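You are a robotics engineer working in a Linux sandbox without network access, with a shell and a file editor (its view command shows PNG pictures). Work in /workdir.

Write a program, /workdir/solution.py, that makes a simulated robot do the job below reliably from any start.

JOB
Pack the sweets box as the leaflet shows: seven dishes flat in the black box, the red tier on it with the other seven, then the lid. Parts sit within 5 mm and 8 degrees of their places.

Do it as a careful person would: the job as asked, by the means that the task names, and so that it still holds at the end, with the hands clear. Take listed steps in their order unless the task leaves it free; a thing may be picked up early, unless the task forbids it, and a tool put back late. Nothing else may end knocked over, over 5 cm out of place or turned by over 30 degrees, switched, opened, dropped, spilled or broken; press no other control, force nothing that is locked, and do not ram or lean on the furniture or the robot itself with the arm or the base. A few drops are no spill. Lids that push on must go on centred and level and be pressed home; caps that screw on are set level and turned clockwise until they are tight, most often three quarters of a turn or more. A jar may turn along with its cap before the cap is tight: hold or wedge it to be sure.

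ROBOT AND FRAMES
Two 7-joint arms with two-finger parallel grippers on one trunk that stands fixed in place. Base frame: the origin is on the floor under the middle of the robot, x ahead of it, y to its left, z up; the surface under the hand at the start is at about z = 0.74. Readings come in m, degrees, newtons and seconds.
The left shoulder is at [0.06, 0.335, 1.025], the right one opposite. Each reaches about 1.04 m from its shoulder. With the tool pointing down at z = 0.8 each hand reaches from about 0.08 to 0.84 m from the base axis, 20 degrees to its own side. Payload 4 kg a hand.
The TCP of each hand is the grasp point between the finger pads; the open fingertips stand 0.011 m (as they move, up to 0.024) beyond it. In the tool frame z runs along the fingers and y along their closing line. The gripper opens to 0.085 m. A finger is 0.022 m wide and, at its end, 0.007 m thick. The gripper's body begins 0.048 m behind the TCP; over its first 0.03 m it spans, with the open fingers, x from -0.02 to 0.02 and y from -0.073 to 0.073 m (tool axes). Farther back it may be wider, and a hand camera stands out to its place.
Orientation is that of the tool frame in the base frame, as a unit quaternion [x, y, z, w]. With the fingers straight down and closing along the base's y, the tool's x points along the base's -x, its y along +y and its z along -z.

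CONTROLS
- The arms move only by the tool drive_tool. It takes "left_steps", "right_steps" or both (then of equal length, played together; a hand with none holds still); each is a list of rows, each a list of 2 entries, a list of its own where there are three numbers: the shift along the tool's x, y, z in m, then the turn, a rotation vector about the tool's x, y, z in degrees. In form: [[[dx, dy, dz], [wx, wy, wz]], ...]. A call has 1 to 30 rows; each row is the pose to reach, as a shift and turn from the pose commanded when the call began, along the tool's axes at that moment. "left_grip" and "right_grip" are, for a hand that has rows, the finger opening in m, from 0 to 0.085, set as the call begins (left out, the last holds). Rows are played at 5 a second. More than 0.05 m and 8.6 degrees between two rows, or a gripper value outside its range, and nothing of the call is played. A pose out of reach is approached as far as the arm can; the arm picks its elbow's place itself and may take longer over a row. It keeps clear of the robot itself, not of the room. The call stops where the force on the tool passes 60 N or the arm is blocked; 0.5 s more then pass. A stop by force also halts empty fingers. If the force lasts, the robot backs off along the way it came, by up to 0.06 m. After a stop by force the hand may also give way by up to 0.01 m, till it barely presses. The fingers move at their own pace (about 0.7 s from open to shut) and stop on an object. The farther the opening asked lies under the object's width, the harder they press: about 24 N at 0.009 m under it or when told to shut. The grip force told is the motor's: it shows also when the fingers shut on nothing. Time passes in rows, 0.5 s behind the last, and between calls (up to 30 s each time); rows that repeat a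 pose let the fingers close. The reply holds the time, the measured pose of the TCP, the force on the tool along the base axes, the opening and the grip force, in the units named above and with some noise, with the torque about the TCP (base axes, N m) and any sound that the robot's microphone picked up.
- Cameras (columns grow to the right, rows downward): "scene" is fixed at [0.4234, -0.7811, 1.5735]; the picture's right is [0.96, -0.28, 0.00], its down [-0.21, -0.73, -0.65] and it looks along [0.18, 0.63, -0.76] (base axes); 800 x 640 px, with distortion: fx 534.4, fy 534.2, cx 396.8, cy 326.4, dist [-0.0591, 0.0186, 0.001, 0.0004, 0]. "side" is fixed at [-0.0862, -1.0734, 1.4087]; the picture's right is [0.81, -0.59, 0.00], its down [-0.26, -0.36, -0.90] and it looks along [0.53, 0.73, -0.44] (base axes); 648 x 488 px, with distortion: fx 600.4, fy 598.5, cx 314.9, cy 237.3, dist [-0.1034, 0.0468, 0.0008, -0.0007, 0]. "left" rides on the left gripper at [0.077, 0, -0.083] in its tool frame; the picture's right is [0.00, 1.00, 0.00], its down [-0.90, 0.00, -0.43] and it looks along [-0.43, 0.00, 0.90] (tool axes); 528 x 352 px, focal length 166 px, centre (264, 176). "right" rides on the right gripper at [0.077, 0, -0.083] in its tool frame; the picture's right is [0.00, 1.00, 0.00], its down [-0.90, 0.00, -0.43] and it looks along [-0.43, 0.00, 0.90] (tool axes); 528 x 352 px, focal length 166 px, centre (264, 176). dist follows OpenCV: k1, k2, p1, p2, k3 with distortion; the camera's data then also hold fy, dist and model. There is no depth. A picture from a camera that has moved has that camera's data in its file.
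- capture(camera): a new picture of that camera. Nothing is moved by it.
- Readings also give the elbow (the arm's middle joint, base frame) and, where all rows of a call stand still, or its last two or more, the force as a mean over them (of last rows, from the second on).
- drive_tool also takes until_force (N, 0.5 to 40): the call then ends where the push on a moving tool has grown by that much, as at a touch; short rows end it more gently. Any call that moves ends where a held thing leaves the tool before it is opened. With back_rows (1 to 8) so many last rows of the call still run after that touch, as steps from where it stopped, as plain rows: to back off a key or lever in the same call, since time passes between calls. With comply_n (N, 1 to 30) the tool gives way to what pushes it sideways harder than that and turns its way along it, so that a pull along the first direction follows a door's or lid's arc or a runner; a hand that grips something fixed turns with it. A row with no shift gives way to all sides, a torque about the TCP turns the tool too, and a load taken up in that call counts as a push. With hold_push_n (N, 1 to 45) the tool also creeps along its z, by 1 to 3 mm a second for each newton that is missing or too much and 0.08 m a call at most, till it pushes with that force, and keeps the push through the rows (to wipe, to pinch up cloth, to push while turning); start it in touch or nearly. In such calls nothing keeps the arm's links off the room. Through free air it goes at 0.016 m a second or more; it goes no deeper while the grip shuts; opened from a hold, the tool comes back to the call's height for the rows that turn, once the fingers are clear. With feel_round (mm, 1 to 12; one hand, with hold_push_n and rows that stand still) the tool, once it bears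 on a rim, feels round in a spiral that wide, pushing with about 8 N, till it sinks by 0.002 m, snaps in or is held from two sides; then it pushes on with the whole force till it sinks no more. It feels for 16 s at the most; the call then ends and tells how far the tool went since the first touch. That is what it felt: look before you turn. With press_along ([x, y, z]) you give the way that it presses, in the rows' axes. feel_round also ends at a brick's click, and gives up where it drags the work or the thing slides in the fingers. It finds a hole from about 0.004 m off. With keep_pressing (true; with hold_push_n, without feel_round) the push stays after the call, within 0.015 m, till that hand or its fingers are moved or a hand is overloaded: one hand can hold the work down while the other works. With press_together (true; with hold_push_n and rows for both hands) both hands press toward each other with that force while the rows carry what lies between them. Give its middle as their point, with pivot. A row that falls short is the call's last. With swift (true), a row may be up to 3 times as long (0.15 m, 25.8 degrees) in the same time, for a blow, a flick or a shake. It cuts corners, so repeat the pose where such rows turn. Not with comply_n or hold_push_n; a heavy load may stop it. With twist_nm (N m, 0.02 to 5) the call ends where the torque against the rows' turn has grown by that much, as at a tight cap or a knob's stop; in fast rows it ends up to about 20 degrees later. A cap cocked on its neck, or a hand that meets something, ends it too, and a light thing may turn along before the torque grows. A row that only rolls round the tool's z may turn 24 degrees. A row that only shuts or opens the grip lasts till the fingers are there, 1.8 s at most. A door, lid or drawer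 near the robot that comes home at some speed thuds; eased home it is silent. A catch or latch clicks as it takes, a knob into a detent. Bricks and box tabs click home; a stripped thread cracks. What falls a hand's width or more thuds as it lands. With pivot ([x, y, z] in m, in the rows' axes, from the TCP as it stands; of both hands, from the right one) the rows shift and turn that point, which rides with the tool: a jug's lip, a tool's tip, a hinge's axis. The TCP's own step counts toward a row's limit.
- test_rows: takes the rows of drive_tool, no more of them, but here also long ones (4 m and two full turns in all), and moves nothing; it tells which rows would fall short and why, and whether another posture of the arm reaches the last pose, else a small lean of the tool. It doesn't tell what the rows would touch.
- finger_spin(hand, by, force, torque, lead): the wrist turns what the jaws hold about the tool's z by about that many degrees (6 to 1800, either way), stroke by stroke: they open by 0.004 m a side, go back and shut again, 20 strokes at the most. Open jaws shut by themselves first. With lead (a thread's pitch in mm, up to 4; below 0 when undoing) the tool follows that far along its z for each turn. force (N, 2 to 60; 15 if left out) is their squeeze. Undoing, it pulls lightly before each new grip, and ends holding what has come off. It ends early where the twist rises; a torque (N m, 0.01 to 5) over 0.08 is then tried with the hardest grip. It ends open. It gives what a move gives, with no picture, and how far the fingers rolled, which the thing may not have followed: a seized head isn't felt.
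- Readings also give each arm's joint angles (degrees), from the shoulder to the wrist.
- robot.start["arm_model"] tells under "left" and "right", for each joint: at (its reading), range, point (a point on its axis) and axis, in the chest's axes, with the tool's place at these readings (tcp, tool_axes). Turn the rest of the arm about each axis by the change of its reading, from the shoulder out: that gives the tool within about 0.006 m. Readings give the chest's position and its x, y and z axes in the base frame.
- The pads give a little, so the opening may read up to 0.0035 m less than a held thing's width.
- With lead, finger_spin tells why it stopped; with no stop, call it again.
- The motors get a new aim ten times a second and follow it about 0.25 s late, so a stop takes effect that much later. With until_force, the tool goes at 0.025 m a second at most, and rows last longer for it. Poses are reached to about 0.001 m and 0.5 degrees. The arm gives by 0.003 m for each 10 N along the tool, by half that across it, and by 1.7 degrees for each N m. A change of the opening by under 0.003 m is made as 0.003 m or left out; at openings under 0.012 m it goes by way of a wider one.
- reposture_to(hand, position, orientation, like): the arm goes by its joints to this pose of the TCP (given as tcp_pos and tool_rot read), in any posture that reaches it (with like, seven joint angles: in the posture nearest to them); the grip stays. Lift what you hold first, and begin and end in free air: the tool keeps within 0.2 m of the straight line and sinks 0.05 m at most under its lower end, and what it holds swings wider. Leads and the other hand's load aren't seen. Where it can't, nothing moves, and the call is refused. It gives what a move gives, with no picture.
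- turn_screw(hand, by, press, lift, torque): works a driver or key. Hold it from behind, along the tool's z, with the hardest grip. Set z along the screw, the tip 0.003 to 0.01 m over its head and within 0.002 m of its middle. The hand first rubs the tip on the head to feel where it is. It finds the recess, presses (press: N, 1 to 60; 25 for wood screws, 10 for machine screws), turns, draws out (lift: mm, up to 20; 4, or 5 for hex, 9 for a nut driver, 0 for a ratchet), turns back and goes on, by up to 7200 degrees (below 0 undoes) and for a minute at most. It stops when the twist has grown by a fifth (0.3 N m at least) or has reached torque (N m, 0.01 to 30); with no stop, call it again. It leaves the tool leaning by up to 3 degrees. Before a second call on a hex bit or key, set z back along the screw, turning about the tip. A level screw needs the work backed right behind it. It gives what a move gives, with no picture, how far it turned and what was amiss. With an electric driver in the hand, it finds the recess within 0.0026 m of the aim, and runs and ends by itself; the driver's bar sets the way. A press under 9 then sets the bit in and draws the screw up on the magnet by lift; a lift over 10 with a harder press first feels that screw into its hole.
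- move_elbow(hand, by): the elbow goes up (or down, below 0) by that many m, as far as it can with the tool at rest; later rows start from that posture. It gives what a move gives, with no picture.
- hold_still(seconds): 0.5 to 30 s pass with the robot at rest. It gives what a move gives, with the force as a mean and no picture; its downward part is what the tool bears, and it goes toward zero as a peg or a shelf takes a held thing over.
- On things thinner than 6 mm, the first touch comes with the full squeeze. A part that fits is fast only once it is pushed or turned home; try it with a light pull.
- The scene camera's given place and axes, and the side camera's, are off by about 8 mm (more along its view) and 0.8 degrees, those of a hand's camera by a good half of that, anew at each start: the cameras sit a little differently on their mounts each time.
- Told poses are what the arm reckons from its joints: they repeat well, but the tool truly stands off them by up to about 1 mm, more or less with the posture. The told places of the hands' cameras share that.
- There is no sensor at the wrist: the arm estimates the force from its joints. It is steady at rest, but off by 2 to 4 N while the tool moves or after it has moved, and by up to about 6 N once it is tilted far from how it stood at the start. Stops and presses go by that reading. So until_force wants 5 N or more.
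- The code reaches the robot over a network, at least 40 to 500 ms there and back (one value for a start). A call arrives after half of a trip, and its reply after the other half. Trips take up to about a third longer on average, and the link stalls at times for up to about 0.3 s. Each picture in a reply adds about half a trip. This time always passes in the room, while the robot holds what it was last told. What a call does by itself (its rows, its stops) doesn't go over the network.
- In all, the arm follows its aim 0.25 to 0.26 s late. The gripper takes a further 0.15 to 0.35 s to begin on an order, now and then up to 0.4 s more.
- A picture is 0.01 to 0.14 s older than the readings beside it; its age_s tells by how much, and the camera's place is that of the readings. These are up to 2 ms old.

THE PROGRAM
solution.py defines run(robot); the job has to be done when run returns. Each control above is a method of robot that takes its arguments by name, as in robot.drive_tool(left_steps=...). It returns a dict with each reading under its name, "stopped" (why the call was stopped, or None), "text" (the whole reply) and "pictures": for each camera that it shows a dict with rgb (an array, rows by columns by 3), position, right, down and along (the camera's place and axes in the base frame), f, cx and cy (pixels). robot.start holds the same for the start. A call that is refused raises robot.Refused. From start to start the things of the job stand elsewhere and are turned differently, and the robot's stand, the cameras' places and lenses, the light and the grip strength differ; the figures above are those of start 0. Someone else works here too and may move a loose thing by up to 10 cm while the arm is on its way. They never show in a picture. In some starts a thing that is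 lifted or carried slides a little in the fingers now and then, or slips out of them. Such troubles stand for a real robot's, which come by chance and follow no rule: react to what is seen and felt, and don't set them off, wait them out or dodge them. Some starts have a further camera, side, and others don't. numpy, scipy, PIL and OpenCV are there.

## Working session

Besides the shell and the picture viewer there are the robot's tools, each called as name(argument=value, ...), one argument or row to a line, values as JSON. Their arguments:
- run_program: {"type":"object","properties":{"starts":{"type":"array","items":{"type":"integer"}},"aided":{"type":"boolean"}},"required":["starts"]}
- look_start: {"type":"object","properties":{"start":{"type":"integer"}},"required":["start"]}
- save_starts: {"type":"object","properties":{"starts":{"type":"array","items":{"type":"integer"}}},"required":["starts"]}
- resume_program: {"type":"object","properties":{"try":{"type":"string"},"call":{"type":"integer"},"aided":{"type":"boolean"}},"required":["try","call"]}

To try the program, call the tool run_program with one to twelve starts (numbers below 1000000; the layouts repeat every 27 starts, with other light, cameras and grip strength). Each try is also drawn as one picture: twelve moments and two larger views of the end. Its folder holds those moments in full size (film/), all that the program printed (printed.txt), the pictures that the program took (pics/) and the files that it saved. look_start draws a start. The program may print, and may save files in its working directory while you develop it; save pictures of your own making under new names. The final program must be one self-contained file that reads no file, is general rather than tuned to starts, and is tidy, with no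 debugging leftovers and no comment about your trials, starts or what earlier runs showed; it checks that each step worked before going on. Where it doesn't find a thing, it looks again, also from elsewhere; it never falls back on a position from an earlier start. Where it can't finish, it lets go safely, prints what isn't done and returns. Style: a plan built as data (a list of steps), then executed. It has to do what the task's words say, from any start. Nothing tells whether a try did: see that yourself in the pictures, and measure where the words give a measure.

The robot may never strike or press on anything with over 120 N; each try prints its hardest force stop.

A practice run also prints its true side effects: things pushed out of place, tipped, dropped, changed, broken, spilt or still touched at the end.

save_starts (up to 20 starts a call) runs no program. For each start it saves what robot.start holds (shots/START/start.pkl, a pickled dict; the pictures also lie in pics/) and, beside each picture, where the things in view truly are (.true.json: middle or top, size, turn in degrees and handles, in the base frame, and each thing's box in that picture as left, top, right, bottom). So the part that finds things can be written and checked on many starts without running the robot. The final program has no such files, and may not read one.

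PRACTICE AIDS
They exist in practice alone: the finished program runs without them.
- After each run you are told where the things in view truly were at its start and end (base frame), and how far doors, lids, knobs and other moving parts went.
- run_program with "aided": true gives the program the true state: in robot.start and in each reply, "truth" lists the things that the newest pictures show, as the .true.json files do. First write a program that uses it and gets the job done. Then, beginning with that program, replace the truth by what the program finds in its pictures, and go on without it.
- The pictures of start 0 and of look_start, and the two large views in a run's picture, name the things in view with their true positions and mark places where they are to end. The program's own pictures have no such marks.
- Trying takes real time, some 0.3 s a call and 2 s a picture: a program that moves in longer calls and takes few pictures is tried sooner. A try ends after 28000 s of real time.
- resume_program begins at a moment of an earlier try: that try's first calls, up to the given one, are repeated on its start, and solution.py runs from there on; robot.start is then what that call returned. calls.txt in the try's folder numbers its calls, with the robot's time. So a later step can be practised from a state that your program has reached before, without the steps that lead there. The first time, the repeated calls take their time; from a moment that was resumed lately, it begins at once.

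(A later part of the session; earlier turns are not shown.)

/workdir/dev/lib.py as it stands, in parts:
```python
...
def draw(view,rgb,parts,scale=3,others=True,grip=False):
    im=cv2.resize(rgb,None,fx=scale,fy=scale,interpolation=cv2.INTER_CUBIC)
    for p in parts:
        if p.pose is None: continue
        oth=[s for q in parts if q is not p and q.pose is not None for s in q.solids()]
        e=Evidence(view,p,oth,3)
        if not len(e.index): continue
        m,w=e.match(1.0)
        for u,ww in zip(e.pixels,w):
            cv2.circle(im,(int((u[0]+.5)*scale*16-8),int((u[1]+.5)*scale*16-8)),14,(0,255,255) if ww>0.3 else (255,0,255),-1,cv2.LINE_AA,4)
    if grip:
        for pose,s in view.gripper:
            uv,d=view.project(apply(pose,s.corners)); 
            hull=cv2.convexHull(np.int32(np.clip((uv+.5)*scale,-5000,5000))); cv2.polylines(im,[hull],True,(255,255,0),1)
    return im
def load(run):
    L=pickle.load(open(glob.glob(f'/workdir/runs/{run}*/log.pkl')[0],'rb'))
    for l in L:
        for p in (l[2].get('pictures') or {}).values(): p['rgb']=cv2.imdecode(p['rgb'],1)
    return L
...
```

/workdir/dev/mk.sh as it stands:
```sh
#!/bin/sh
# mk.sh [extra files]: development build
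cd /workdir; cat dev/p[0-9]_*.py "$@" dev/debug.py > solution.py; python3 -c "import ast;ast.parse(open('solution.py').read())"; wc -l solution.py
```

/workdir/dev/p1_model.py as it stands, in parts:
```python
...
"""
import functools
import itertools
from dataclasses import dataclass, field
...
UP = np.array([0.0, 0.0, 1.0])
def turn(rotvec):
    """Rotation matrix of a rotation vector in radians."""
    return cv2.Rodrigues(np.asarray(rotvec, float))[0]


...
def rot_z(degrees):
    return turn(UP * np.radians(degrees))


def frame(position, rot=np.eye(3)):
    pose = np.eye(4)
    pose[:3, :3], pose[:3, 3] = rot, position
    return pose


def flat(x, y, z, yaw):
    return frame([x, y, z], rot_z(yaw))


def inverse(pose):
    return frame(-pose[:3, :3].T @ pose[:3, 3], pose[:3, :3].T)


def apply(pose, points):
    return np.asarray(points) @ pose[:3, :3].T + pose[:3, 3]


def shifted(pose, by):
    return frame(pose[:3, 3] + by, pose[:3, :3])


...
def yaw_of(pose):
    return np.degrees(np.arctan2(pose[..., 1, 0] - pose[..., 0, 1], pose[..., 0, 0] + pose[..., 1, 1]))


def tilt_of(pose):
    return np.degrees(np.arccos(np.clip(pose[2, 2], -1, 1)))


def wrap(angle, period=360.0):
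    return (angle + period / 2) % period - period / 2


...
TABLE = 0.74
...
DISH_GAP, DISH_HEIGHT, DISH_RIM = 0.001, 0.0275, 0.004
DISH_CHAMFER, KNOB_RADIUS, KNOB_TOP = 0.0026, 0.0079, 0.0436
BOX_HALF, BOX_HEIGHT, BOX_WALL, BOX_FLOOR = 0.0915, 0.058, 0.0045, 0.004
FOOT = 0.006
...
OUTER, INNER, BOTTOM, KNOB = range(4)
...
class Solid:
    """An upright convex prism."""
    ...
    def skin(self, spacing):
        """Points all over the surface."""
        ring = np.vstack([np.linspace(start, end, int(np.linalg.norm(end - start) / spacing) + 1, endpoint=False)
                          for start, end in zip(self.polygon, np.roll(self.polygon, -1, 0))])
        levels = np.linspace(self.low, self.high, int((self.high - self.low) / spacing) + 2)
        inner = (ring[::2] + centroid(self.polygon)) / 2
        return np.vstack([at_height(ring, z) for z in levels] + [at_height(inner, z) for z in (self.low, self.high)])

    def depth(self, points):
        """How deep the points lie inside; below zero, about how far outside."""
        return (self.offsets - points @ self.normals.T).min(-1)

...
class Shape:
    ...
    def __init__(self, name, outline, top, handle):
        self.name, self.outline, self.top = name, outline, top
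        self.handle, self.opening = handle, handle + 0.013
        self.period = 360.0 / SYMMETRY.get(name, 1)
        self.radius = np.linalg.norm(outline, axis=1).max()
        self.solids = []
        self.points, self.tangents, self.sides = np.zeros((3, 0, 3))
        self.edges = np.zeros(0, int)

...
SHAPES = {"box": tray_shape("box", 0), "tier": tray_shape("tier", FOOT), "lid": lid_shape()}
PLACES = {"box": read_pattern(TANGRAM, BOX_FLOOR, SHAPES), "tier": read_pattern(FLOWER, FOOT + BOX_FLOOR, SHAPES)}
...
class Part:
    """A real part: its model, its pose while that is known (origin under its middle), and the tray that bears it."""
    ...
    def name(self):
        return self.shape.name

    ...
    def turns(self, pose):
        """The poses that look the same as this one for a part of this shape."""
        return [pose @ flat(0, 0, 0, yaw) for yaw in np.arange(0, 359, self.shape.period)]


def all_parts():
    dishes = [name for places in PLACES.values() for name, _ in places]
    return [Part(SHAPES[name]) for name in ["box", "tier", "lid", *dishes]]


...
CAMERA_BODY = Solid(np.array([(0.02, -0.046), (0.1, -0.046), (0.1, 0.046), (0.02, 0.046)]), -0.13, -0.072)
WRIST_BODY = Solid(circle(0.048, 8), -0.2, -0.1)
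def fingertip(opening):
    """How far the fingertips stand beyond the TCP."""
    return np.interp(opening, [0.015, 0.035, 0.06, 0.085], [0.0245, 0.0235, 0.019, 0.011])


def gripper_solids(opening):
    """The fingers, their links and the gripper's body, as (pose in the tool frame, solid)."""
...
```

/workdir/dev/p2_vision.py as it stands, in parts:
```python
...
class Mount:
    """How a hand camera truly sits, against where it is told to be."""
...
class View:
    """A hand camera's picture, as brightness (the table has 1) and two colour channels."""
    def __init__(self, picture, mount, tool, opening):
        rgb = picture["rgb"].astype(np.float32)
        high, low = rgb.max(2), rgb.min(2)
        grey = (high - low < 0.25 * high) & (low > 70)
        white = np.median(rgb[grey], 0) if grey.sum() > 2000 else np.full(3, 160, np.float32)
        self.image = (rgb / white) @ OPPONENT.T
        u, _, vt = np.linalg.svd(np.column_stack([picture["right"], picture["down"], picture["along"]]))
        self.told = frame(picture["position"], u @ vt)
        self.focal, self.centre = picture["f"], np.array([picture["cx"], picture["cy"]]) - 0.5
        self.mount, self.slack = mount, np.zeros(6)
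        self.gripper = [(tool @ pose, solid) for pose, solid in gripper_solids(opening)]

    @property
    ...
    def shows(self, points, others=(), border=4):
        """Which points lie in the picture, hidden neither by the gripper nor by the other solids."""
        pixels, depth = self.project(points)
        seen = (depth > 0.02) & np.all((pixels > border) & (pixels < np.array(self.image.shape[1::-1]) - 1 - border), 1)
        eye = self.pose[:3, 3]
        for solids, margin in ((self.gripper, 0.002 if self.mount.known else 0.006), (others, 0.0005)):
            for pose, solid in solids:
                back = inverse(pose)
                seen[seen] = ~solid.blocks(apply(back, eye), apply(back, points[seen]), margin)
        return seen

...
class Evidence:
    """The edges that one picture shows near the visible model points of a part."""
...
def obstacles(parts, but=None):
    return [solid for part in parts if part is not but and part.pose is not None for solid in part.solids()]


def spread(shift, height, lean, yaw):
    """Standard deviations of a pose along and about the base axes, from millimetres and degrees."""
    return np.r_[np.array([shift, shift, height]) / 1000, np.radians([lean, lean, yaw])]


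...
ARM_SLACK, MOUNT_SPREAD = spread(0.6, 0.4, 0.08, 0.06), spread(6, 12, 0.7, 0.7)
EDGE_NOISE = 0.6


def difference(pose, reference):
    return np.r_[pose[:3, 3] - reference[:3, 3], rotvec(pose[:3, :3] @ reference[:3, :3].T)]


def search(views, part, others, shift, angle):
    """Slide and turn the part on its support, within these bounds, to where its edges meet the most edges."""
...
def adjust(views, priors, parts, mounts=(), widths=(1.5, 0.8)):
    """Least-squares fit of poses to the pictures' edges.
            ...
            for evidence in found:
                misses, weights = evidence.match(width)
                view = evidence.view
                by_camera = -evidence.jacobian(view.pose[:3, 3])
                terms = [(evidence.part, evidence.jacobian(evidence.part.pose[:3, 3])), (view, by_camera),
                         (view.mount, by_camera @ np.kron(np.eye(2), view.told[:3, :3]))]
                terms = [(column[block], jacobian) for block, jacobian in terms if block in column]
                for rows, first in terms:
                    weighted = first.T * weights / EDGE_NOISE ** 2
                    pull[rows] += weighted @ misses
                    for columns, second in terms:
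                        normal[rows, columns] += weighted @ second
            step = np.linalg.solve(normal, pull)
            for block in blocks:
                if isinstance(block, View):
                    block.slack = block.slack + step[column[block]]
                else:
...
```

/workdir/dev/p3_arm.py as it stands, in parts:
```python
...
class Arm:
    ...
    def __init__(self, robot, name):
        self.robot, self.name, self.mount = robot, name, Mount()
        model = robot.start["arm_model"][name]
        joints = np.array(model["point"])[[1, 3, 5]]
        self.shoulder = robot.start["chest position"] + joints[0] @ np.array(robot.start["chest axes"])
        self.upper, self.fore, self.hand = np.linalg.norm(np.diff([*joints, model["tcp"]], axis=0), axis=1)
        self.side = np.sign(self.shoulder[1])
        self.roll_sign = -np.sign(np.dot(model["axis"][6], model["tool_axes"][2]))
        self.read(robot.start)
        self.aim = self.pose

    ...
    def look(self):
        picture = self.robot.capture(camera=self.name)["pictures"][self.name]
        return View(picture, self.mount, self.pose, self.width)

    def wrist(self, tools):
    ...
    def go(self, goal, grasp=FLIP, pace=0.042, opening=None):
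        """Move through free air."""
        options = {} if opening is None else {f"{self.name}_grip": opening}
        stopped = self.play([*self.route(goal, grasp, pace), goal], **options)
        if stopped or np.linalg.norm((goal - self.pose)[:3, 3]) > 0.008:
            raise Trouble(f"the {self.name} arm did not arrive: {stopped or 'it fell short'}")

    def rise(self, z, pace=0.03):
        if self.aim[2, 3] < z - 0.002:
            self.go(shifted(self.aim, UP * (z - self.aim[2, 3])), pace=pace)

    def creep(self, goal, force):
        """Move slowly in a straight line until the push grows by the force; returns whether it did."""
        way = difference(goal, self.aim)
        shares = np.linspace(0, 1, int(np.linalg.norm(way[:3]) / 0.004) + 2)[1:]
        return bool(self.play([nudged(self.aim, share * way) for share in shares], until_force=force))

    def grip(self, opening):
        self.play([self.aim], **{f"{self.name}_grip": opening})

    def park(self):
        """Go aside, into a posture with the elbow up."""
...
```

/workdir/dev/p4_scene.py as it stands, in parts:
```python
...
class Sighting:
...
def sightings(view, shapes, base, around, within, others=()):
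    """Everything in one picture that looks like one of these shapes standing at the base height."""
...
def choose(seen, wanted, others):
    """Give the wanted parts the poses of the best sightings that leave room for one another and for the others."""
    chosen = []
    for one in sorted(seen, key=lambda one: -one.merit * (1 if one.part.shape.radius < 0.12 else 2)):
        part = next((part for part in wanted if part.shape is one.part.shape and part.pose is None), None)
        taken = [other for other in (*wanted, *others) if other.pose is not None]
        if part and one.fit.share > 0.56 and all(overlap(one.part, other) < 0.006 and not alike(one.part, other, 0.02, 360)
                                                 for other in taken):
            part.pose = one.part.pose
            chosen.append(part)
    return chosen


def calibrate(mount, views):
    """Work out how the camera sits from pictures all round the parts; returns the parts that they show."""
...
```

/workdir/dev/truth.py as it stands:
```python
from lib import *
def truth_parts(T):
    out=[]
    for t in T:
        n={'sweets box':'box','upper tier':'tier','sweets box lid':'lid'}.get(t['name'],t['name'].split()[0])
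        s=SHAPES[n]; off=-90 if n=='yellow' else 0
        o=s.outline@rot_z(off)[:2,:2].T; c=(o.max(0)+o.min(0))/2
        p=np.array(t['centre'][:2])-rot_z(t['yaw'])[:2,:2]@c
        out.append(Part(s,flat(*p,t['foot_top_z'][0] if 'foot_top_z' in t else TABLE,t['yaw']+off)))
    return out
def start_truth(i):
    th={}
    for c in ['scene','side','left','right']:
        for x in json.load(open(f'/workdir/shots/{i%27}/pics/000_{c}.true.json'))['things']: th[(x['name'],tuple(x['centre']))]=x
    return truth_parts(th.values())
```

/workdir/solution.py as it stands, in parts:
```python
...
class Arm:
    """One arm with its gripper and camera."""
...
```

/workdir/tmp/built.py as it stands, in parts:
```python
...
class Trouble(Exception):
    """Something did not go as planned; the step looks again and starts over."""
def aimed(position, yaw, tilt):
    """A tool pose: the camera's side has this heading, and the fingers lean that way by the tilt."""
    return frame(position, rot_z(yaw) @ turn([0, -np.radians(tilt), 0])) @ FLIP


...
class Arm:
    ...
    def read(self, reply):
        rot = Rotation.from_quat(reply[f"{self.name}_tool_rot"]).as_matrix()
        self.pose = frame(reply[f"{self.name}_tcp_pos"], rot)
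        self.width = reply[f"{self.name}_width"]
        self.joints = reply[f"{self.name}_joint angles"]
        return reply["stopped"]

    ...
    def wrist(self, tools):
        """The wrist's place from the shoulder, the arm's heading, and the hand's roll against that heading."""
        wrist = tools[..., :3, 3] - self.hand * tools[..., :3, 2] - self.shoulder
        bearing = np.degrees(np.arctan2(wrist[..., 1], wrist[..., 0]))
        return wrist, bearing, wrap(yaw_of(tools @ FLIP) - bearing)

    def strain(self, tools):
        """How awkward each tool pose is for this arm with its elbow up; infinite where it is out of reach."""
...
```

```bash
cd /workdir; python3 - <<'E'
p='/workdir/dev/p1_model.py'; s=open(p).read()
s=s.replace("DISH_CHAMFER, KNOB_RADIUS, KNOB_TOP = 0.0026,","DISH_CHAMFER, KNOB_RADIUS, KNOB_TOP = 0.0032,")
open(p,'w').write(s)
p='/workdir/dev/p2_vision.py'; s=open(p).read()
s=s.replace("EDGE_NOISE = 0.6\n","EDGE_NOISE = np.array([0.7, 0.7, 1.5, 0.9])\n")
s=s.replace("weighted = first.T * weights / EDGE_NOISE ** 2","weighted = first.T * weights / EDGE_NOISE[evidence.part.shape.edges[evidence.index]] ** 2")
open(p,'w').write(s)
E
cat > dev/p5_moves.py <<'E'


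# ---------------------------------------------------------------- choosing a grasp

TILTS = [-10, 0, 8, 15, 21, 27, 33]
FINGER_HALF, LEAST_ROOM, HEADROOM = 0.011, 0.0025, 0.012


@functools.cache
def grasps(shape):
    """Tool poses in the part's frame that hold it by its knob or by the middle of a wall, and a cost for each."""
    poses, costs = [], []
    for tilt in TILTS:
        lean = np.radians(tilt)
        if shape.name in PLACES:
            ahead, height = 0.013 * np.tan(lean), shape.top - 0.026
            spots = [(rot_z(wall) @ [BOX_HALF - BOX_WALL / 2, 0, 0], wall + way)
                     for wall in range(0, 360, 90) for way in (90, -90)]
        else:
            ahead = 0.008 * np.sin(lean)
            height = shape.top + (0.004 if shape.name == "lid" else 0.002) + FINGER_HALF * abs(np.sin(lean))
            spots = [(np.zeros(3), yaw) for yaw in np.arange(0, 360, 7.5)]
        for spot, yaw in spots:
            tip = aimed(spot + rot_z(yaw) @ [ahead, 0, height], yaw, tilt)
            poses.append(tip @ frame([0, 0, -fingertip(shape.handle)]))
            costs.append((tilt / (20 if tilt > 0 else 9)) ** 2)
    return np.array(poses), np.array(costs)


@functools.cache
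def hand_points(opening):
    solids = [*gripper_solids(opening), (np.eye(4), CAMERA_BODY), (np.eye(4), WRIST_BODY)]
    return np.vstack([apply(pose, solid.skin(0.005)) for pose, solid in solids]).astype(np.float32)


def room(tools, opening, solids):
    """For each tool pose, how much room the open hand has from the solids that reach up to it."""
    points, least = hand_points(opening), np.full(len(tools), 0.012)
    heights = tools[:, 2, :3].astype(np.float32) @ points.T + tools[:, 2, 3:].astype(np.float32)
    solids = [(pose, solid, apply(pose, solid.corners)) for pose, solid in solids]
    solids = [(pose, solid, corners) for pose, solid, corners in solids if corners[:, 2].max() > heights.min() - 0.0005
              and np.linalg.norm(pose[:2, 3] - tools[:, :2, 3], axis=1).min() < 0.27]
    if solids:
        which, point = np.nonzero(heights < max(corners[:, 2].max() for _, _, corners in solids) + 0.01)
        low = np.einsum("nij,nj->in", tools[which, :3, :3], points[point]) + tools[which, :3, 3].T
        for pose, solid, corners in solids:
            near = np.flatnonzero(np.all((low > corners.min(0)[:, None] - 0.012) & (low < corners.max(0)[:, None] + 0.012), 0))
            np.minimum.at(least, which[near], -solid.depth(apply(inverse(pose), low[:, near].T)))
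    return least


def crowding(part, pose, others):
    """For each grasp, the cost of how near the hand comes to the other parts while the part is at this pose."""
    gaps = room(pose @ grasps(part.shape)[0], part.shape.opening, obstacles(others, part))
    return np.where(gaps > LEAST_ROOM, (np.maximum(0.009 - gaps, 0) / 0.0035) ** 2, np.inf)


def skyline(parts, but=None):
    """The height of the tallest part."""
    return max([TABLE + FOOT + BOX_HEIGHT] + [apply(pose, solid.corners)[:, 2].max() for pose, solid in obstacles(parts, but)])


def lifted(pose, z):
    return shifted(pose, UP * max(z - pose[2, 3], 0))


def effort(arm, holds, source, target, z):
    """For each grasp, the arm's strain in carrying a part from the source to the target at this height."""
    first, last = lifted(source, z) @ holds, lifted(target, z) @ holds
    (_, bearing_first, roll_first), (_, bearing_last, roll_last) = arm.wrist(first), arm.wrist(last)
    spin = np.radians(bearing_last + roll_last - bearing_first - roll_first)
    worst = np.zeros(len(holds))
    for share in (0.25, 0.5, 0.75):
        between = first + share * (last - first)
        between[:, :3, :3] = Rotation.from_rotvec(np.outer(share * spin, UP)).as_matrix() @ first[:, :3, :3]
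        worst = np.maximum(worst, arm.strain(between))
    ends = [np.maximum(arm.strain(high), arm.strain(pose @ holds)) for high, pose in ((first, source), (last, target))]
    return 0.6 * ends[0] + ends[1] + 0.2 * worst + 0.15 * np.abs(spin)


@dataclass
class Move:
    """One pick and place; a move that is not final only brings the part to a handier spot on the table."""
    cost: float
    arm: Arm
    part: Part
    grasp: np.ndarray
    target: np.ndarray
    final: bool = True


def best_move(arms, part, source, targets, costs, z):
    """The cheapest way from the source to one of the targets, given each arm's cost and each grasp's at each target."""
    holds, leaning = grasps(part.shape)
    moves = []
    for arm, fee in arms.items():
        for target, cost in zip(targets, costs):
            total = fee + leaning + cost + effort(arm, holds, source, target, z)
            moves.append(Move(total.min(), arm, part, holds[total.argmin()], target))
    return min(moves, key=lambda move: move.cost)


def free_poses(part, others, spots):
    """Poses on these spots of the table that keep the part well clear of the others."""
    rim = part.shape.points[part.shape.edges == OUTER]
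    for spot in spots:
        near = [other for other in others if other is not part and other.pose is not None
                and np.linalg.norm(other.pose[:2, 3] - spot) < other.shape.radius + part.shape.radius + 0.012]
        for yaw in np.arange(0, part.shape.period - 1, 45):
            pose = flat(*spot, TABLE, yaw_of(part.pose) + yaw)
            pairs = [(other.shape.outline, apply(inverse(other.pose) @ pose, rim)) for other in near]
            pairs += [(part.shape.outline, apply(inverse(pose) @ other.pose, other.shape.points)) for other in near]
            if all(Solid(outline, -1, 1).depth(points).max() < -0.012 for outline, points in pairs):
                yield pose


def plan_move(arms, candidates, target, parts, spots):
    """How to bring one of the candidates to the target: straight there or, if that is awkward, by way of a spot."""
    targets = candidates[0].turns(target)
    moves = []
    for part in candidates:
        z = skyline(parts, part) + HEADROOM
        at_source, at_targets = crowding(part, part.pose, parts), [crowding(part, pose, parts) for pose in targets]
        turning = [2 * (part.shape.radius > 0.12) * (abs(wrap(yaw_of(pose) - yaw_of(part.pose))) > 50) for pose in targets]
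        direct = best_move(arms, part, part.pose, targets, [at_source + a + b for a, b in zip(at_targets, turning)], z)
        moves.append((direct, at_source, at_targets, z))
    best, at_source, at_targets, z = min(moves, key=lambda move: (move[0].cost, move[1].min()))
    if best.cost < 8:
        return best
    part, relays = best.part, []
    for pose in itertools.islice(free_poses(part, parts, spots), 120):
        onward = best_move(dict.fromkeys(arms, 0), part, pose, targets, at_targets, z).cost
        if onward < np.inf:
            relays.append((onward + best_move(arms, part, part.pose, [pose], [at_source], z).cost, len(relays), pose))
    for least, _, pose in sorted(relays)[:12]:
        if least + 4 < best.cost:
            at_spot = crowding(part, pose, parts)
            move = best_move(arms, part, part.pose, [pose], [at_source + at_spot], z)
            move.final = False
            move.cost += 4 + best_move(dict.fromkeys(arms, 0), part, pose, targets, [at_spot + a for a in at_targets], z).cost
            best = min(best, move, key=lambda move: move.cost)
    if best.cost == np.inf:
        raise Trouble(f"no way to move the {part.name} part")
    return best


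def table_spots(parts, centre):
    """Points of the table that lie among the parts, nearest to the centre first."""
    hull = cv2.convexHull(np.float32([part.pose[:2, 3] for part in parts if part.pose is not None]))
    grid = centre + 0.035 * np.array(list(itertools.product(range(-12, 13), repeat=2)))
    inside = [spot for spot in grid if cv2.pointPolygonTest(hull, tuple(spot), False) >= 0]
    return sorted(inside, key=lambda spot: np.linalg.norm(spot - centre))
E
cat > tmp/pl.py <<'E'
import sys; sys.path.insert(0,'dev')
from truth import *
class R: pass
for i in range(int(sys.argv[1]),27,2):
    r=R(); r.start=pickle.load(open(f'shots/{i}/start.pkl','rb')); arms=[Arm(r,h) for h in('left','right')]
    parts=start_truth(i); by=lambda n:[p for p in parts if p.name==n]
    box,tier,lid=by('box')[0],by('tier')[0],by('lid')[0]
    box.pose=min(box.turns(box.pose),key=lambda p:abs(wrap(yaw_of(p)+90)))
    spots=table_spots(parts,box.pose[:2,3]); on=flat(0,0,BOX_HEIGHT-FOOT,0)
    steps=[(n,box,p) for n,p in PLACES['box']]+[('tier',box,on)]+[(n,tier,p) for n,p in PLACES['tier'] if n!='orange']+[('lid',tier,flat(0,0,BOX_HEIGHT,0))]
    last=arms[1]; t=time.time(); print(i,end=': ')
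    for n,tray,pl in steps:
        for k in range(3):
            try: m=plan_move({a:0.7*(a is not last) for a in arms},[p for p in by(n) if p.tray is None],tray.pose@pl,parts,spots)
            except Trouble as e: print('FAIL',n,end=' '); break
            last=m.arm; tl=np.degrees(np.arcsin(m.grasp[2,0]))
            print('%s%s %s%.0f/%.1f'%('' if m.final else '*',n[:3],m.arm.name[0].upper(),tl,m.cost),end=' ')
            m.part.pose=m.target
            if m.final: m.part.tray=tray; m.part.pose=tray.pose@pl; break
    print(round(time.time()-t))
E
export OMP_NUM_THREADS=1; python3 tmp/pl.py 0 & python3 tmp/pl.py 1 > tmp/o2; wait; cat tmp/o2
```

```text
0: red R0/1.1 red L0/1.4 gre L8/3.0 blu L0/0.3 yel L15/4.6 whi L8/0.3 yel L8/0.8 tie L15/1.4 pur R0/1.6 tea R0/0.4 pur R0/0.7 tea R8/0.4 pin R0/0.0 pin R0/0.3 lid R27/3.4 5
2: red L0/1.3 red L0/0.9 gre L8/3.6 blu L0/0.4 yel L0/2.1 whi L0/0.1 yel L15/1.6 tie L0/1.4 pur L8/1.5 tea R8/2.1 pur R15/1.0 tea R8/1.0 pin R15/1.7 pin R0/0.3 lid R27/2.1 4
4: red L0/1.0 red L0/0.5 gre L8/3.1 blu L0/0.3 yel L0/2.0 whi L27/3.1 yel L0/0.9 tie L27/3.7 pur R8/1.2 tea R0/0.0 pur R0/0.7 tea R8/1.2 pin R0/2.3 pin R8/1.5 lid R15/1.1 3
6: red L0/1.3 red L0/0.6 gre L8/3.1 blu L-10/3.4 yel L0/2.5 whi L0/0.0 yel L0/0.7 tie L8/0.8 pur L8/1.1 tea R0/0.8 pur R8/1.3 tea R0/1.1 pin R8/0.6 pin R0/0.7 lid R21/2.4 4
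8: red L8/1.2 red L0/0.6 gre L8/3.0 blu L0/0.4 yel L8/4.2 whi L8/0.2 yel L15/1.9 tie L15/1.3 pur R8/1.5 tea R0/0.7 pur R0/0.5 tea R0/0.6 pin R0/2.3 pin R8/0.7 lid R21/2.1 4
10: red R0/0.6 red L8/1.6 gre R-10/4.5 blu R0/0.7 *yel L27/10.1 yel R0/2.9 whi L15/1.4 yel L15/1.2 tie R0/1.6 pur R8/0.4 tea R0/0.7 pur R0/0.3 tea R0/0.6 pin R0/0.1 pin R0/0.9 lid R8/0.3 5
12: red R0/0.8 red R33/4.7 gre R-10/4.0 blu R0/0.5 yel R0/2.6 whi L21/2.6 yel L15/2.4 tie R8/1.4 pur R0/0.5 tea R8/0.8 pur R8/1.8 tea R-10/1.6 pin R0/0.2 pin R0/0.1 lid R8/0.7 5
14: red L8/1.5 red L0/0.7 gre L8/3.1 blu L0/0.3 yel L0/3.5 whi L0/0.0 yel L0/0.9 tie L8/1.3 pur L8/0.3 tea R0/1.4 pur R15/1.7 *tea R21/6.1 tea L0/1.5 pin R15/1.7 pin R0/1.7 lid R27/2.4 7
16: red L0/1.0 red L0/0.5 gre L0/4.5 blu L0/0.3 yel L0/2.8 whi L0/0.1 yel L15/1.9 tie L27/4.4 pur L0/0.6 tea R8/1.1 pur R8/1.3 tea R0/0.8 pin R8/0.8 pin R0/0.4 lid R15/0.8 4
18: red R0/0.9 red L8/3.2 gre R-10/4.8 blu R0/0.4 yel R0/2.1 whi R15/1.3 yel L27/4.3 tie R15/2.7 pur R0/0.3 tea R8/0.9 pur R0/1.1 tea R0/0.4 pin R0/0.6 pin R0/0.3 lid R15/0.7 5
20: red L8/1.2 red L0/0.3 gre L15/2.8 blu L0/0.3 *yel L21/8.4 yel R0/2.7 whi L8/0.9 yel L8/0.6 tie L27/3.1 pur R8/1.6 tea R0/0.5 pur R0/0.9 tea R0/1.4 pin R8/0.7 pin R0/3.4 lid R21/2.3 6
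22: red L0/0.7 red L0/0.7 gre L8/3.0 blu L0/0.4 yel L0/3.6 whi L0/0.0 yel L15/1.9 tie L8/0.8 pur L8/1.0 tea R0/1.4 pur R15/1.1 tea R0/0.5 pin R0/0.1 pin R0/0.6 lid R15/1.2 4
24: red L0/0.9 red L0/0.8 gre L8/2.9 blu L0/0.4 yel L0/2.4 whi L27/2.5 yel L0/0.2 tie L0/0.7 pur L0/1.2 tea R8/1.9 pur R0/0.7 tea R15/1.3 pin R-10/4.9 pin R0/0.0 lid R21/1.8 4
26: red L15/1.8 red L0/0.5 gre L8/3.1 blu L0/0.3 yel L15/5.1 whi L8/0.3 yel L21/4.5 tie L21/2.0 pur L15/1.3 tea R0/1.5 pur R8/0.5 tea R8/0.5 pin R8/0.8 pin R0/0.3 lid R27/2.8 5
1: red L8/1.2 red L0/0.5 gre L8/2.9 blu L0/0.4 yel L15/4.9 whi L0/0.2 yel L8/0.7 tie L15/1.8 pur R8/1.0 tea R0/0.5 pur R15/1.2 tea R0/0.4 pin R8/0.8 *pin R21/5.9 pin L0/0.8 lid R21/3.0 6
3: red L0/1.0 red L-10/1.5 gre L8/3.1 blu L0/0.8 yel L0/2.1 whi L0/0.1 yel L0/0.0 tie L0/0.1 pur R21/5.3 tea L21/2.9 pur R15/3.4 tea R-10/3.0 pin L0/2.8 pin R0/1.0 lid R33/4.2 4
5: red R0/0.8 red L0/1.5 gre L8/3.0 blu L0/0.2 yel R0/2.9 whi L21/2.3 yel L15/1.4 tie L15/1.4 pur L15/0.7 tea R0/1.1 pur R0/0.9 tea R0/0.2 pin R0/0.2 pin R0/0.9 lid R15/1.6 5
7: red L8/1.8 red L0/0.5 gre L15/2.9 blu L0/0.3 yel L8/4.9 whi L15/1.0 yel L21/3.0 tie L27/2.9 pur L15/1.0 tea R0/1.1 pur R0/0.3 tea R0/1.2 pin R8/0.8 pin R8/1.6 lid R15/1.5 4
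9: red R0/0.9 red L0/2.0 gre L21/5.5 blu L0/0.4 yel R0/4.2 whi R15/1.1 yel L8/0.9 tie L21/1.3 pur R0/1.9 tea R0/0.4 pur R27/2.6 tea R8/0.6 pin R8/0.2 pin R0/0.4 lid R27/2.7 5
11: red L8/1.3 red L0/0.6 gre L8/2.9 blu L0/0.4 yel L8/3.5 whi L0/0.1 yel L15/1.2 tie L15/1.3 pur R8/2.0 tea R0/0.1 pur R15/1.5 tea R0/1.0 pin R8/0.4 pin R0/4.1 lid R27/3.5 4
13: red L0/1.2 red L-10/1.6 gre L0/3.7 blu L0/0.5 yel L0/2.2 whi L0/0.0 yel L0/0.0 tie L0/0.1 pur L0/0.4 tea R8/1.1 pur R33/4.4 tea R15/3.5 pin R8/0.3 pin R0/0.4 lid R21/2.1 3
15: red L8/1.2 red L0/0.5 gre L8/2.9 blu L0/0.3 yel L8/4.1 whi L8/0.2 yel L0/0.7 tie L21/1.7 pur R0/0.9 tea R0/0.9 pur R-10/2.1 tea R15/1.6 pin R8/0.2 pin R0/0.3 lid R21/1.8 3
17: red R0/0.8 red L0/1.0 gre L8/3.0 blu L0/0.2 yel L8/5.0 whi L8/0.2 yel L0/0.1 tie L15/1.3 pur R0/1.1 tea R0/0.2 pur R0/0.7 tea R0/0.2 pin R0/0.1 pin R0/0.3 lid R15/1.5 4
19: red L8/1.5 red L0/0.5 gre L8/3.2 blu L0/0.2 yel L8/4.4 whi L8/0.2 yel L8/0.6 tie L8/1.1 pur L15/1.9 tea R0/1.4 pur R-10/6.1 tea R15/1.3 pin R8/0.5 pin R0/0.1 lid R21/1.4 4
21: red L8/1.0 red L0/0.4 gre L15/2.9 blu L0/0.3 yel L8/3.3 whi L0/0.0 yel L21/2.8 tie L27/4.0 pur L8/0.5 tea R0/1.3 pur R0/0.5 tea R0/0.4 pin R8/0.2 pin R0/0.6 lid R21/1.7 4
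23: red L0/1.2 red L0/0.8 gre L8/3.1 blu L0/0.3 yel L0/2.8 whi L15/0.9 yel L8/1.2 tie L8/1.3 pur L8/0.8 tea R0/1.1 pur R0/1.7 tea R0/0.2 pin R8/0.9 pin R0/0.1 lid R21/1.8 5
25: red L0/1.0 red L0/0.6 gre L8/3.0 blu L0/0.4 yel L0/2.5 whi L0/0.1 yel L8/1.1 tie L15/1.7 pur L8/0.5 tea R0/2.1 *pur R33/7.8 pur L0/1.3 tea R8/1.2 pin R15/0.9 pin R0/0.3 lid R33/5.4 7
```

```bash
cd /workdir; python3 - <<'E'
p='/workdir/dev/p2_vision.py'; s=open(p).read()
s=s.replace('''        self.gripper = [(tool @ pose, solid) for pose, solid in gripper_solids(opening)]
''','''        self.tool, self.fingers = tool, gripper_solids(opening)

    def moved(self, tool):
        """This view as it would be from another tool pose, to tell what could be seen from there."""
        view = copy.copy(self)
        view.tool, view.told = tool, tool @ inverse(self.tool) @ self.told
        return view
''')
s=s.replace('''        for solids, margin in ((self.gripper, 0.002''','''        gripper = [(self.tool @ pose, solid) for pose, solid in self.fingers]
        for solids, margin in ((gripper, 0.002''')
open(p,'w').write(s)
p='/workdir/dev/p1_model.py'; s=open(p).read()
s=s.replace("import functools\n","import copy\nimport functools\n")
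s=s.replace('''        self.radius = np.linalg.norm(outline, axis=1).max()
''','''        self.radius, self.dish = np.linalg.norm(outline, axis=1).max(), name not in ("box", "tier", "lid")
''')
open(p,'w').write(s)
for p in ['/workdir/dev/p4_scene.py','/workdir/dev/p5_moves.py']:
    s=open(p).read()
    s=s.replace("(1 if one.part.shape.radius < 0.12 else 2)","(1 if one.part.shape.dish else 2)").replace("2 * (part.shape.radius > 0.12) *","2 * (not part.shape.dish) *")
    open(p,'w').write(s)
p='/workdir/dev/lib.py'; s=open(p).read()
s=s.replace("for pose,s in view.gripper:","for pose,s in [(view.tool@a,b) for a,b in view.fingers]:")
open(p,'w').write(s)
E
cat >> dev/p4_scene.py <<'E'


class Scene:
    """Where all the parts are, kept up to date from each new picture."""

    def __init__(self):
        self.parts = all_parts()
        self.box, self.tier, self.lid = self.parts[:3]
        self.held = None

    def known(self, but=None):
        return [part for part in self.parts if part.pose is not None and part is not but]

    def covered(self, part):
        """Whether a part belongs to a tray that has been closed."""
        tray = part.tray if part.shape.dish else part
        return tray is not None and any(other.tray is tray for other in (self.tier, self.lid))

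    def rest(self, part):
        """The level pose in which the part would rest where it is: on the table, in a tray or on one."""
        z = TABLE
        for tray in (self.box, self.tier):
            if tray.pose is not None and tray is not part and tray is not self.held and part is not self.box:
                local = apply(inverse(tray.pose), part.pose[:3, 3])
                if np.abs(local[:2]).max() < BOX_HALF - BOX_WALL and local[2] > -0.005:
                    above = BOX_FLOOR - BOX_HEIGHT if part.shape.dish else -FOOT
                    z = max(z, self.rest(tray)[2, 3] + tray.shape.top + above)
        return flat(*part.pose[:2, 3], z, yaw_of(part.pose))

    def resting(self, part):
        return abs(part.pose[2, 3] - self.rest(part)[2, 3]) < 0.0025 and tilt_of(part.pose) < (3 if part.shape.dish else 1)

    def bring_along(self, part, before):
        """Move the rest of a stack the way that one of its trays has moved."""
        def root(one):
            return root(one.tray) if one.tray else one

        if not part.shape.dish:
            change = flat(*part.pose[:2, 3], 0, yaw_of(part.pose)) @ inverse(flat(*before[:2, 3], 0, yaw_of(before)))
            for other in self.known(part):
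                if root(other) is root(part):
                    other.pose = change @ other.pose

    def refit(self, view, part, expected, prior, shift, angle):
        part.pose = expected
        search([view], part, obstacles(self.parts, part), shift, angle)
        return adjust([view], {part: (expected, prior)}, self.parts)[part]

    def track(self, view, part):
        """Measure a standing part anew, also if it has been moved; returns the fit if the picture shows the part."""
        before, level = part.pose, self.resting(part)
        expected, prior = (self.rest(part), spread(3, 0.6, 0.2, 3)) if level else (before, spread(4, 4, 4, 4))
        fit = self.refit(view, part, expected, prior, 0.003 if part.shape.dish and part.tray else 0.006, 3)
        if fit.share < 0.62 and level and not (part.shape.dish and part.tray):
            others = [other for other in self.known(part) if not self.covered(other) and other.tray is not part]
            rivals = [one for one in sightings(view, [part.shape], expected[2, 3], expected[:3, 3], 0.125, others)
                      if one.fit.share > max(0.6, fit.share + 0.15) and one.merit > 8]
            moved = Part(part.shape)
            if choose(rivals, [moved], [other for other in others if other is not self.held]):
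                part.pose = nearest(moved.turns(moved.pose), before)
                fit = next(one.fit for one in rivals if one.part.pose is moved.pose)
        if fit.share < 0.45:
            part.pose = before
            return None
        self.bring_along(part, before)
        return fit

    def observe(self, view):
        """Measure all standing parts that the picture shows well; returns their fits."""
        fits = {}
        for part in self.known(self.held):
            if not self.covered(part) and np.linalg.norm((part.pose - view.pose)[:2, 3]) < 0.2 + part.shape.radius:
                if len(Evidence(view, part, obstacles(self.parts, part), 1).index) > max(30, 0.15 * len(part.shape.points)):
                    fits[part] = self.track(view, part)
        return {part: fit for part, fit in fits.items() if fit}

    def gauge(self, view, part, expected):
        """Measure a part that should be at the expected pose but may have slid or tipped; returns the fit."""
        fit = self.refit(view, part, expected, spread(1.5, 1.0, 1.0, 1.5), 0.002, 2)
        if fit.share < 0.65:
            best, knob = (fit.weight + 5, fit, part.pose), apply(expected, UP * KNOB_TOP)
            leans = [(0, 0)] + [(lean, way) for lean in (5, 11, 18) for way in range(0, 360, 45)]
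            for lean, way in leans:
                tipped = frame(knob, turn(rot_z(way)[0] * np.radians(lean))) @ frame(-knob) @ expected
                fit = self.refit(view, part, tipped, spread(8, 6, 6, 10), 0.008, 12)
                best = max(best, (fit.weight, fit, part.pose), key=lambda trial: trial[0])
            _, fit, part.pose = best
        return fit


def nearest(poses, reference):
    """The pose that is turned least against the reference."""
    return min(poses, key=lambda pose: abs(wrap(yaw_of(pose) - yaw_of(reference))))
E
cat > dev/p6_job.py <<'E'


# ---------------------------------------------------------------- the job

SURVEY = [(0.55, 0.36, 0.95, -90, 0), (0.50, 0.05, 0.95, -45, 0), (0.68, 0.02, 0.95, 20, 25), (0.70, 0.38, 0.95, 0, 20),
          (0.50, 0.30, 0.90, 15, 10), (0.58, 0.47, 0.95, 80, 0), (0.55, 0.10, 0.88, 120, 0)]
LOOKOUTS = [(0.40, 0.58, 0.98, 45, 5), (0.60, 0.60, 0.98, 30, 15), (0.76, 0.40, 0.98, 0, 28), (0.72, 0.08, 0.98, 25, 28),
            (0.56, 0.32, 0.98, 0, 10), (0.56, 0.02, 0.98, 30, 10), (0.42, 0.34, 0.98, -60, 0), (0.42, 0.05, 0.98, -40, 0)]
LEAFLET_YAW = -90
ATTEMPTS = 8


@dataclass(eq=False)
class Step:
    """One step of the plan: the action and, for a part to be put in, its kind, its tray and its place there."""
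    action: str
    kind: str = None
    tray: str = None
    place: np.ndarray = None
    part: Part = None

    def __str__(self):
        if self.action == "put":
            return f"put the {self.kind} dish into the {self.tray}" if SHAPES[self.kind].dish else f"put on the {self.kind}"
        return f"{self.action} the {self.tray or 'table'}"


def make_plan():
    def fill(tray):
        return [*(Step("put", kind, tray, place) for kind, place in PLACES[tray]), Step("inspect", tray=tray)]

    def close(tray, cover):
        return Step("put", cover, tray, flat(0, 0, SHAPES[tray].top - FOOT, 0))

    return [Step("survey"), *fill("box"), close("box", "tier"), *fill("tier"), close("tier", "lid")]


class Packer:
    """Carries out the steps of the plan."""

    def __init__(self, robot, plan):
        self.plan, self.scene = plan, Scene()
        self.arms = [Arm(robot, name) for name in ("right", "left")]
        self.arm, self.spots = None, []

    # ---- getting about

    def use(self, arm):
        """Make this arm the working one; the other waits aside."""
        if self.arm is not None and self.arm is not arm:
            self.arm.park()
        self.arm = arm

    def above(self, tool):
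        """The tool pose raised till the empty hand passes over all parts."""
        return lifted(tool, skyline(self.scene.parts) + 0.045)

    def visit(self, arm, tool, opening=None):
        """Take the empty hand to a pose above the parts and look."""
        self.use(arm)
        arm.rise(self.above(arm.aim)[2, 3])
        arm.go(self.above(tool), opening=opening)
        return arm.look()

    # ---- finding

    def survey(self, _):
        scene, seen = self.scene, []
        for arm in self.arms[::-1]:
            arm.park()
        for arm in self.arms:
            seen += calibrate(arm.mount, [self.visit(arm, arm.station(*station), 0.02) for station in SURVEY])
        choose(seen, scene.parts, [])
        for part in scene.parts:
            self.find(part)
        scene.box.pose = nearest(scene.box.turns(scene.box.pose), flat(0, 0, 0, LEAFLET_YAW))
        self.spots = table_spots(scene.parts, scene.box.pose[:2, 3])

    def find(self, part):
        """Look from one place after another until the part's pose is known."""
        scene = self.scene
        for arm in sorted(self.arms, key=lambda arm: arm is not self.arm):
            for station in LOOKOUTS:
                if part.pose is None:
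                    view = self.visit(arm, arm.station(*station), 0.02)
                    scene.observe(view)
                    lost = [other for other in scene.parts if other.pose is None]
                    seen = sightings(view, {other.shape for other in lost}, TABLE, view.middle, 0.24, scene.known())
                    choose([one for one in seen if one.merit > 12], lost, scene.known())
        if part.pose is None:
            raise Trouble(f"the {part.name} part is nowhere to be seen")

    # ---- picking and placing

    def pick(self, move):
        """Grip the part and lift it."""
        arm, part, scene = move.arm, move.part, self.scene
        planned = part.pose
        if part not in scene.observe(self.visit(arm, part.pose @ move.grasp, part.shape.opening)):
            part.pose = None
            raise Trouble(f"the {part.name} part is no longer where it was")
        tool = part.pose @ move.grasp
        print('   pick off', np.round(difference(part.pose, planned)*[1e3,1e3,1e3,57.3,57.3,57.3],1))
        if (np.linalg.norm((part.pose - planned)[:3, 3]) > 0.012 or abs(wrap(yaw_of(part.pose) - yaw_of(planned))) > 6
                or room(tool[None], part.shape.opening, obstacles(scene.parts, part))[0] < 0.0015):
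            raise Trouble(f"the {part.name} part has been moved")
        arm.go(self.above(tool))
        if arm.creep(tool, 7) and arm.pose[2, 3] > tool[2, 3] + 0.002:
            raise Trouble(f"the fingers met something above the {part.name} part")
        arm.grip(0)
        self.check_grip(arm, part)
        scene.held, part.tray = part, None
        self.carry(move, lifted(part.pose, skyline(scene.parts, part) + HEADROOM), 0.015)

    def check_grip(self, arm, part):
        if abs(arm.width - part.shape.handle) > 0.004:
            raise Trouble(f"the fingers do not hold the {part.name} part")

    def carry(self, move, pose, pace=0.028):
        move.arm.go(pose @ move.grasp, move.grasp, pace)
        self.check_grip(move.arm, move.part)
        move.part.pose = move.arm.pose @ inverse(move.grasp)

    def vantage(self, move, hover, tray):
        """Where to hold the part so that the camera sees past it to walls of the tray that run both ways."""
        rim = np.flatnonzero(tray.shape.edges != BOTTOM)
        points = apply(tray.pose, tray.shape.points[rim] + 0.002 * UP)
        crosswise = np.abs(tray.shape.tangents[rim, 0]) < 0.5
        best = (-np.inf, hover)
        for offset in [np.zeros(3)] + [rot_z(way)[0] * far for far in (0.035, 0.06, 0.085) for way in range(0, 360, 30)]:
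            pose = shifted(hover, offset)
            if move.arm.strain(pose @ move.grasp) < np.inf:
                shown = move.arm.view.moved(pose @ move.grasp).shows(points, Part(move.part.shape, pose).solids())
                score = min(shown[crosswise].sum(), shown[~crosswise].sum(), 30) - 120 * np.linalg.norm(offset)
                best = max(best, (score, pose), key=lambda trial: trial[0])
        return best[1]

    def line_up(self, move, step):
        """Bring the held part over its target and correct both its grasp and the target from a picture."""
        arm, part, scene = move.arm, move.part, self.scene
        tray = getattr(scene, step.tray) if move.final else None
        for _ in range(3):
            hover = lifted(move.target, skyline(scene.parts, part) + HEADROOM)
            self.carry(move, self.vantage(move, hover, tray) if tray else hover)
            view, before = arm.look(), move.target @ move.grasp
            held = scene.gauge(view, part, part.pose)
            fits = scene.observe(view)
            print('   held',round(held.share,2),held.count,np.round(held.sigmas*[1e3,1e3,1e3,57.3,57.3,57.3],2),np.round(difference(inverse(part.pose) @ arm.pose,move.grasp)*[1e3,1e3,1e3,57.3,57.3,57.3],1),'tray',tray in fits and (round(fits[tray].share,2),fits[tray].count,np.round(fits[tray].sigmas*[1e3,1e3,1e3,57.3,57.3,57.3],2)))
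            if held.share < 0.4 or (tray and tray not in fits):
                raise Trouble(f"the {part.name} part and its place cannot both be seen")
            move.grasp = inverse(part.pose) @ arm.pose
            if tray:
                move.target = nearest(part.turns(scene.rest(tray) @ step.place), move.target)
            tool = move.target @ move.grasp
            print('   target off',np.round(difference(tool,before)*[1e3,1e3,1e3,57.3,57.3,57.3],1))
            if arm.strain(tool) == np.inf and np.linalg.norm((tool - before)[:3, 3]) > 0.01:
                raise Trouble(f"the place of the {part.name} part is now out of reach")
            if np.linalg.norm((tool - before)[:3, 3]) < 0.006 and np.linalg.norm(difference(tool, before)[3:]) < 0.05:
                break
        if room(tool[None], part.shape.opening, obstacles(scene.parts, part))[0] < 0.001:
            raise Trouble(f"the hand has no room at the place of the {part.name} part")
        self.carry(move, lifted(move.target, hover[2, 3]))

    def set_down(self, move, step):
        """Lower the held part onto its target, let go and look at it."""
        arm, part, scene = move.arm, move.part, self.scene
        for _ in range(3):
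            self.line_up(move, step)
            touched = arm.creep(shifted(move.target, -0.001 * UP) @ move.grasp, 7)
            part.pose = arm.pose @ inverse(move.grasp)
            print('   down',touched,np.round(difference(part.pose,move.target)*[1e3,1e3,1e3,57.3,57.3,57.3],1))
            self.check_grip(arm, part)
            if part.pose[2, 3] < move.target[2, 3] + 0.002:
                break
            self.carry(move, lifted(part.pose, skyline(scene.parts, part) + HEADROOM), 0.015)
        else:
            raise Trouble(f"the {part.name} part does not go down into its place")
        arm.grip(part.shape.opening - 0.004)
        scene.held = None
        arm.rise(self.above(arm.aim)[2, 3], 0.02)
        view = arm.look()
        fit = scene.gauge(view, part, move.target)
        print('   after',round(fit.share,2),fit.count,np.round(difference(part.pose,move.target)*[1e3,1e3,1e3,57.3,57.3,57.3],1))
        if fit.share < 0.4:
            part.pose = None
            raise Trouble(f"the {part.name} part cannot be seen where it was set down")
        if move.final:
            tray = getattr(scene, step.tray)
            part.pose = nearest(part.turns(part.pose), tray.pose @ step.place)
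            if part.shape.dish or self.seated(step):
                part.tray = tray
        scene.observe(view)

    def seated(self, step):
        """Whether the step's part lies flat at its place."""
        part, tray = step.part, getattr(self.scene, step.tray)
        if part is None or part.pose is None or tray.pose is None:
            return False
        place = nearest(part.turns(tray.pose @ step.place), part.pose)
        return (self.scene.resting(part) and np.linalg.norm((part.pose - place)[:3, 3]) < 0.0035
                and abs(wrap(yaw_of(part.pose) - yaw_of(place))) < 5)

    def put(self, step):
        scene = self.scene
        for _ in range(ATTEMPTS):
            if self.seated(step):
                return
            tray = getattr(scene, step.tray)
            taken = [other.part for other in self.plan]
            candidates = [step.part] if step.part else [part for part in scene.parts
                                                        if part.name == step.kind and part not in taken]
            for part in (tray, *candidates):
                self.find(part)
            move = plan_move({arm: 0.7 * (arm is not self.arm) for arm in self.arms}, candidates,
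                             scene.rest(tray) @ step.place, scene.parts, self.spots)
            print(step,move.arm.name,move.final,round(move.cost,1),'tilt',round(np.degrees(np.arcsin(move.grasp[2,0]))))
            try:
                self.pick(move)
                step.part = move.part
                self.set_down(move, step)
            except Trouble as trouble:
                print(f"{step}: {trouble}")
                if scene.held: raise
                self.arm.grip(move.part.shape.opening)
        if not self.seated(step):
            raise Trouble("all attempts failed")

    def inspect(self, step):
        pass


def run(robot):
    plan = make_plan()
    packer = Packer(robot, plan)
    for step in plan:
        getattr(packer, step.action)(step)
    packer.arm.park()
E
python3 - <<'E'
p='/workdir/dev/p3_arm.py'; s=open(p).read()
s=s.replace('''        return View(picture, self.mount, self.pose, self.width)
''','''        self.view = View(picture, self.mount, self.pose, self.width)
        return self.view
''').replace("self.robot, self.name, self.mount = robot, name, Mount()","self.robot, self.name, self.mount, self.view = robot, name, Mount(), None")
open(p,'w').write(s)
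E
cat > dev/replay.py <<'E'
# replay.py RUN [stop_at]: run the current code on the recorded replies
import sys; sys.path.insert(0,'/workdir/dev')
from truth import *
class End(BaseException): pass
class Replay:
    class Refused(Exception): pass
    def __init__(s,L): s.L=L; s.k=0; s.start=L[0][2]
    def __getattr__(s,name):
        def call(**kw):
            if s.k+1>=len(s.L): raise End('log over')
            n,k,r=s.L[s.k+1]
            if n!=name or set(k)!=set(kw): raise End(f'diverged at {s.k+1}: {name} {set(kw)} vs {n} {set(k)}')
            s.k+=1
            if 'refused' in r: raise s.Refused(r['refused'])
            return r
        return call
def cached(run):
    cal=built.calibrate; n=[0]
    def c(mount,views):
        n[0]+=1; fn=f'/workdir/tmp/calib_{run}_{n[0]}.pkl'
        if not os.path.exists(fn):
            W=cal(mount,views); pickle.dump((mount.pose,[(w.part.name,w.part.pose,w.fit) for w in W]),open(fn,'wb'))
        mount.pose,W=pickle.load(open(fn,'rb')); mount.known=True
        return [Sighting(Part(SHAPES[a],b),f,None) for a,b,f in W]
    built.calibrate=c
if __name__=='__main__':
    cached(sys.argv[1]); R=Replay(load(sys.argv[1]))
    try: built.run(R)
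    except End as e: print(e)
E
dev/mk.sh; OMP_NUM_THREADS=1 python3 dev/replay.py 010_start3
```

```text
1389 solution.py
diverged at 3: drive_tool {'right_grip', 'right_steps'} vs drive_tool {'left_steps', 'left_grip'}
```

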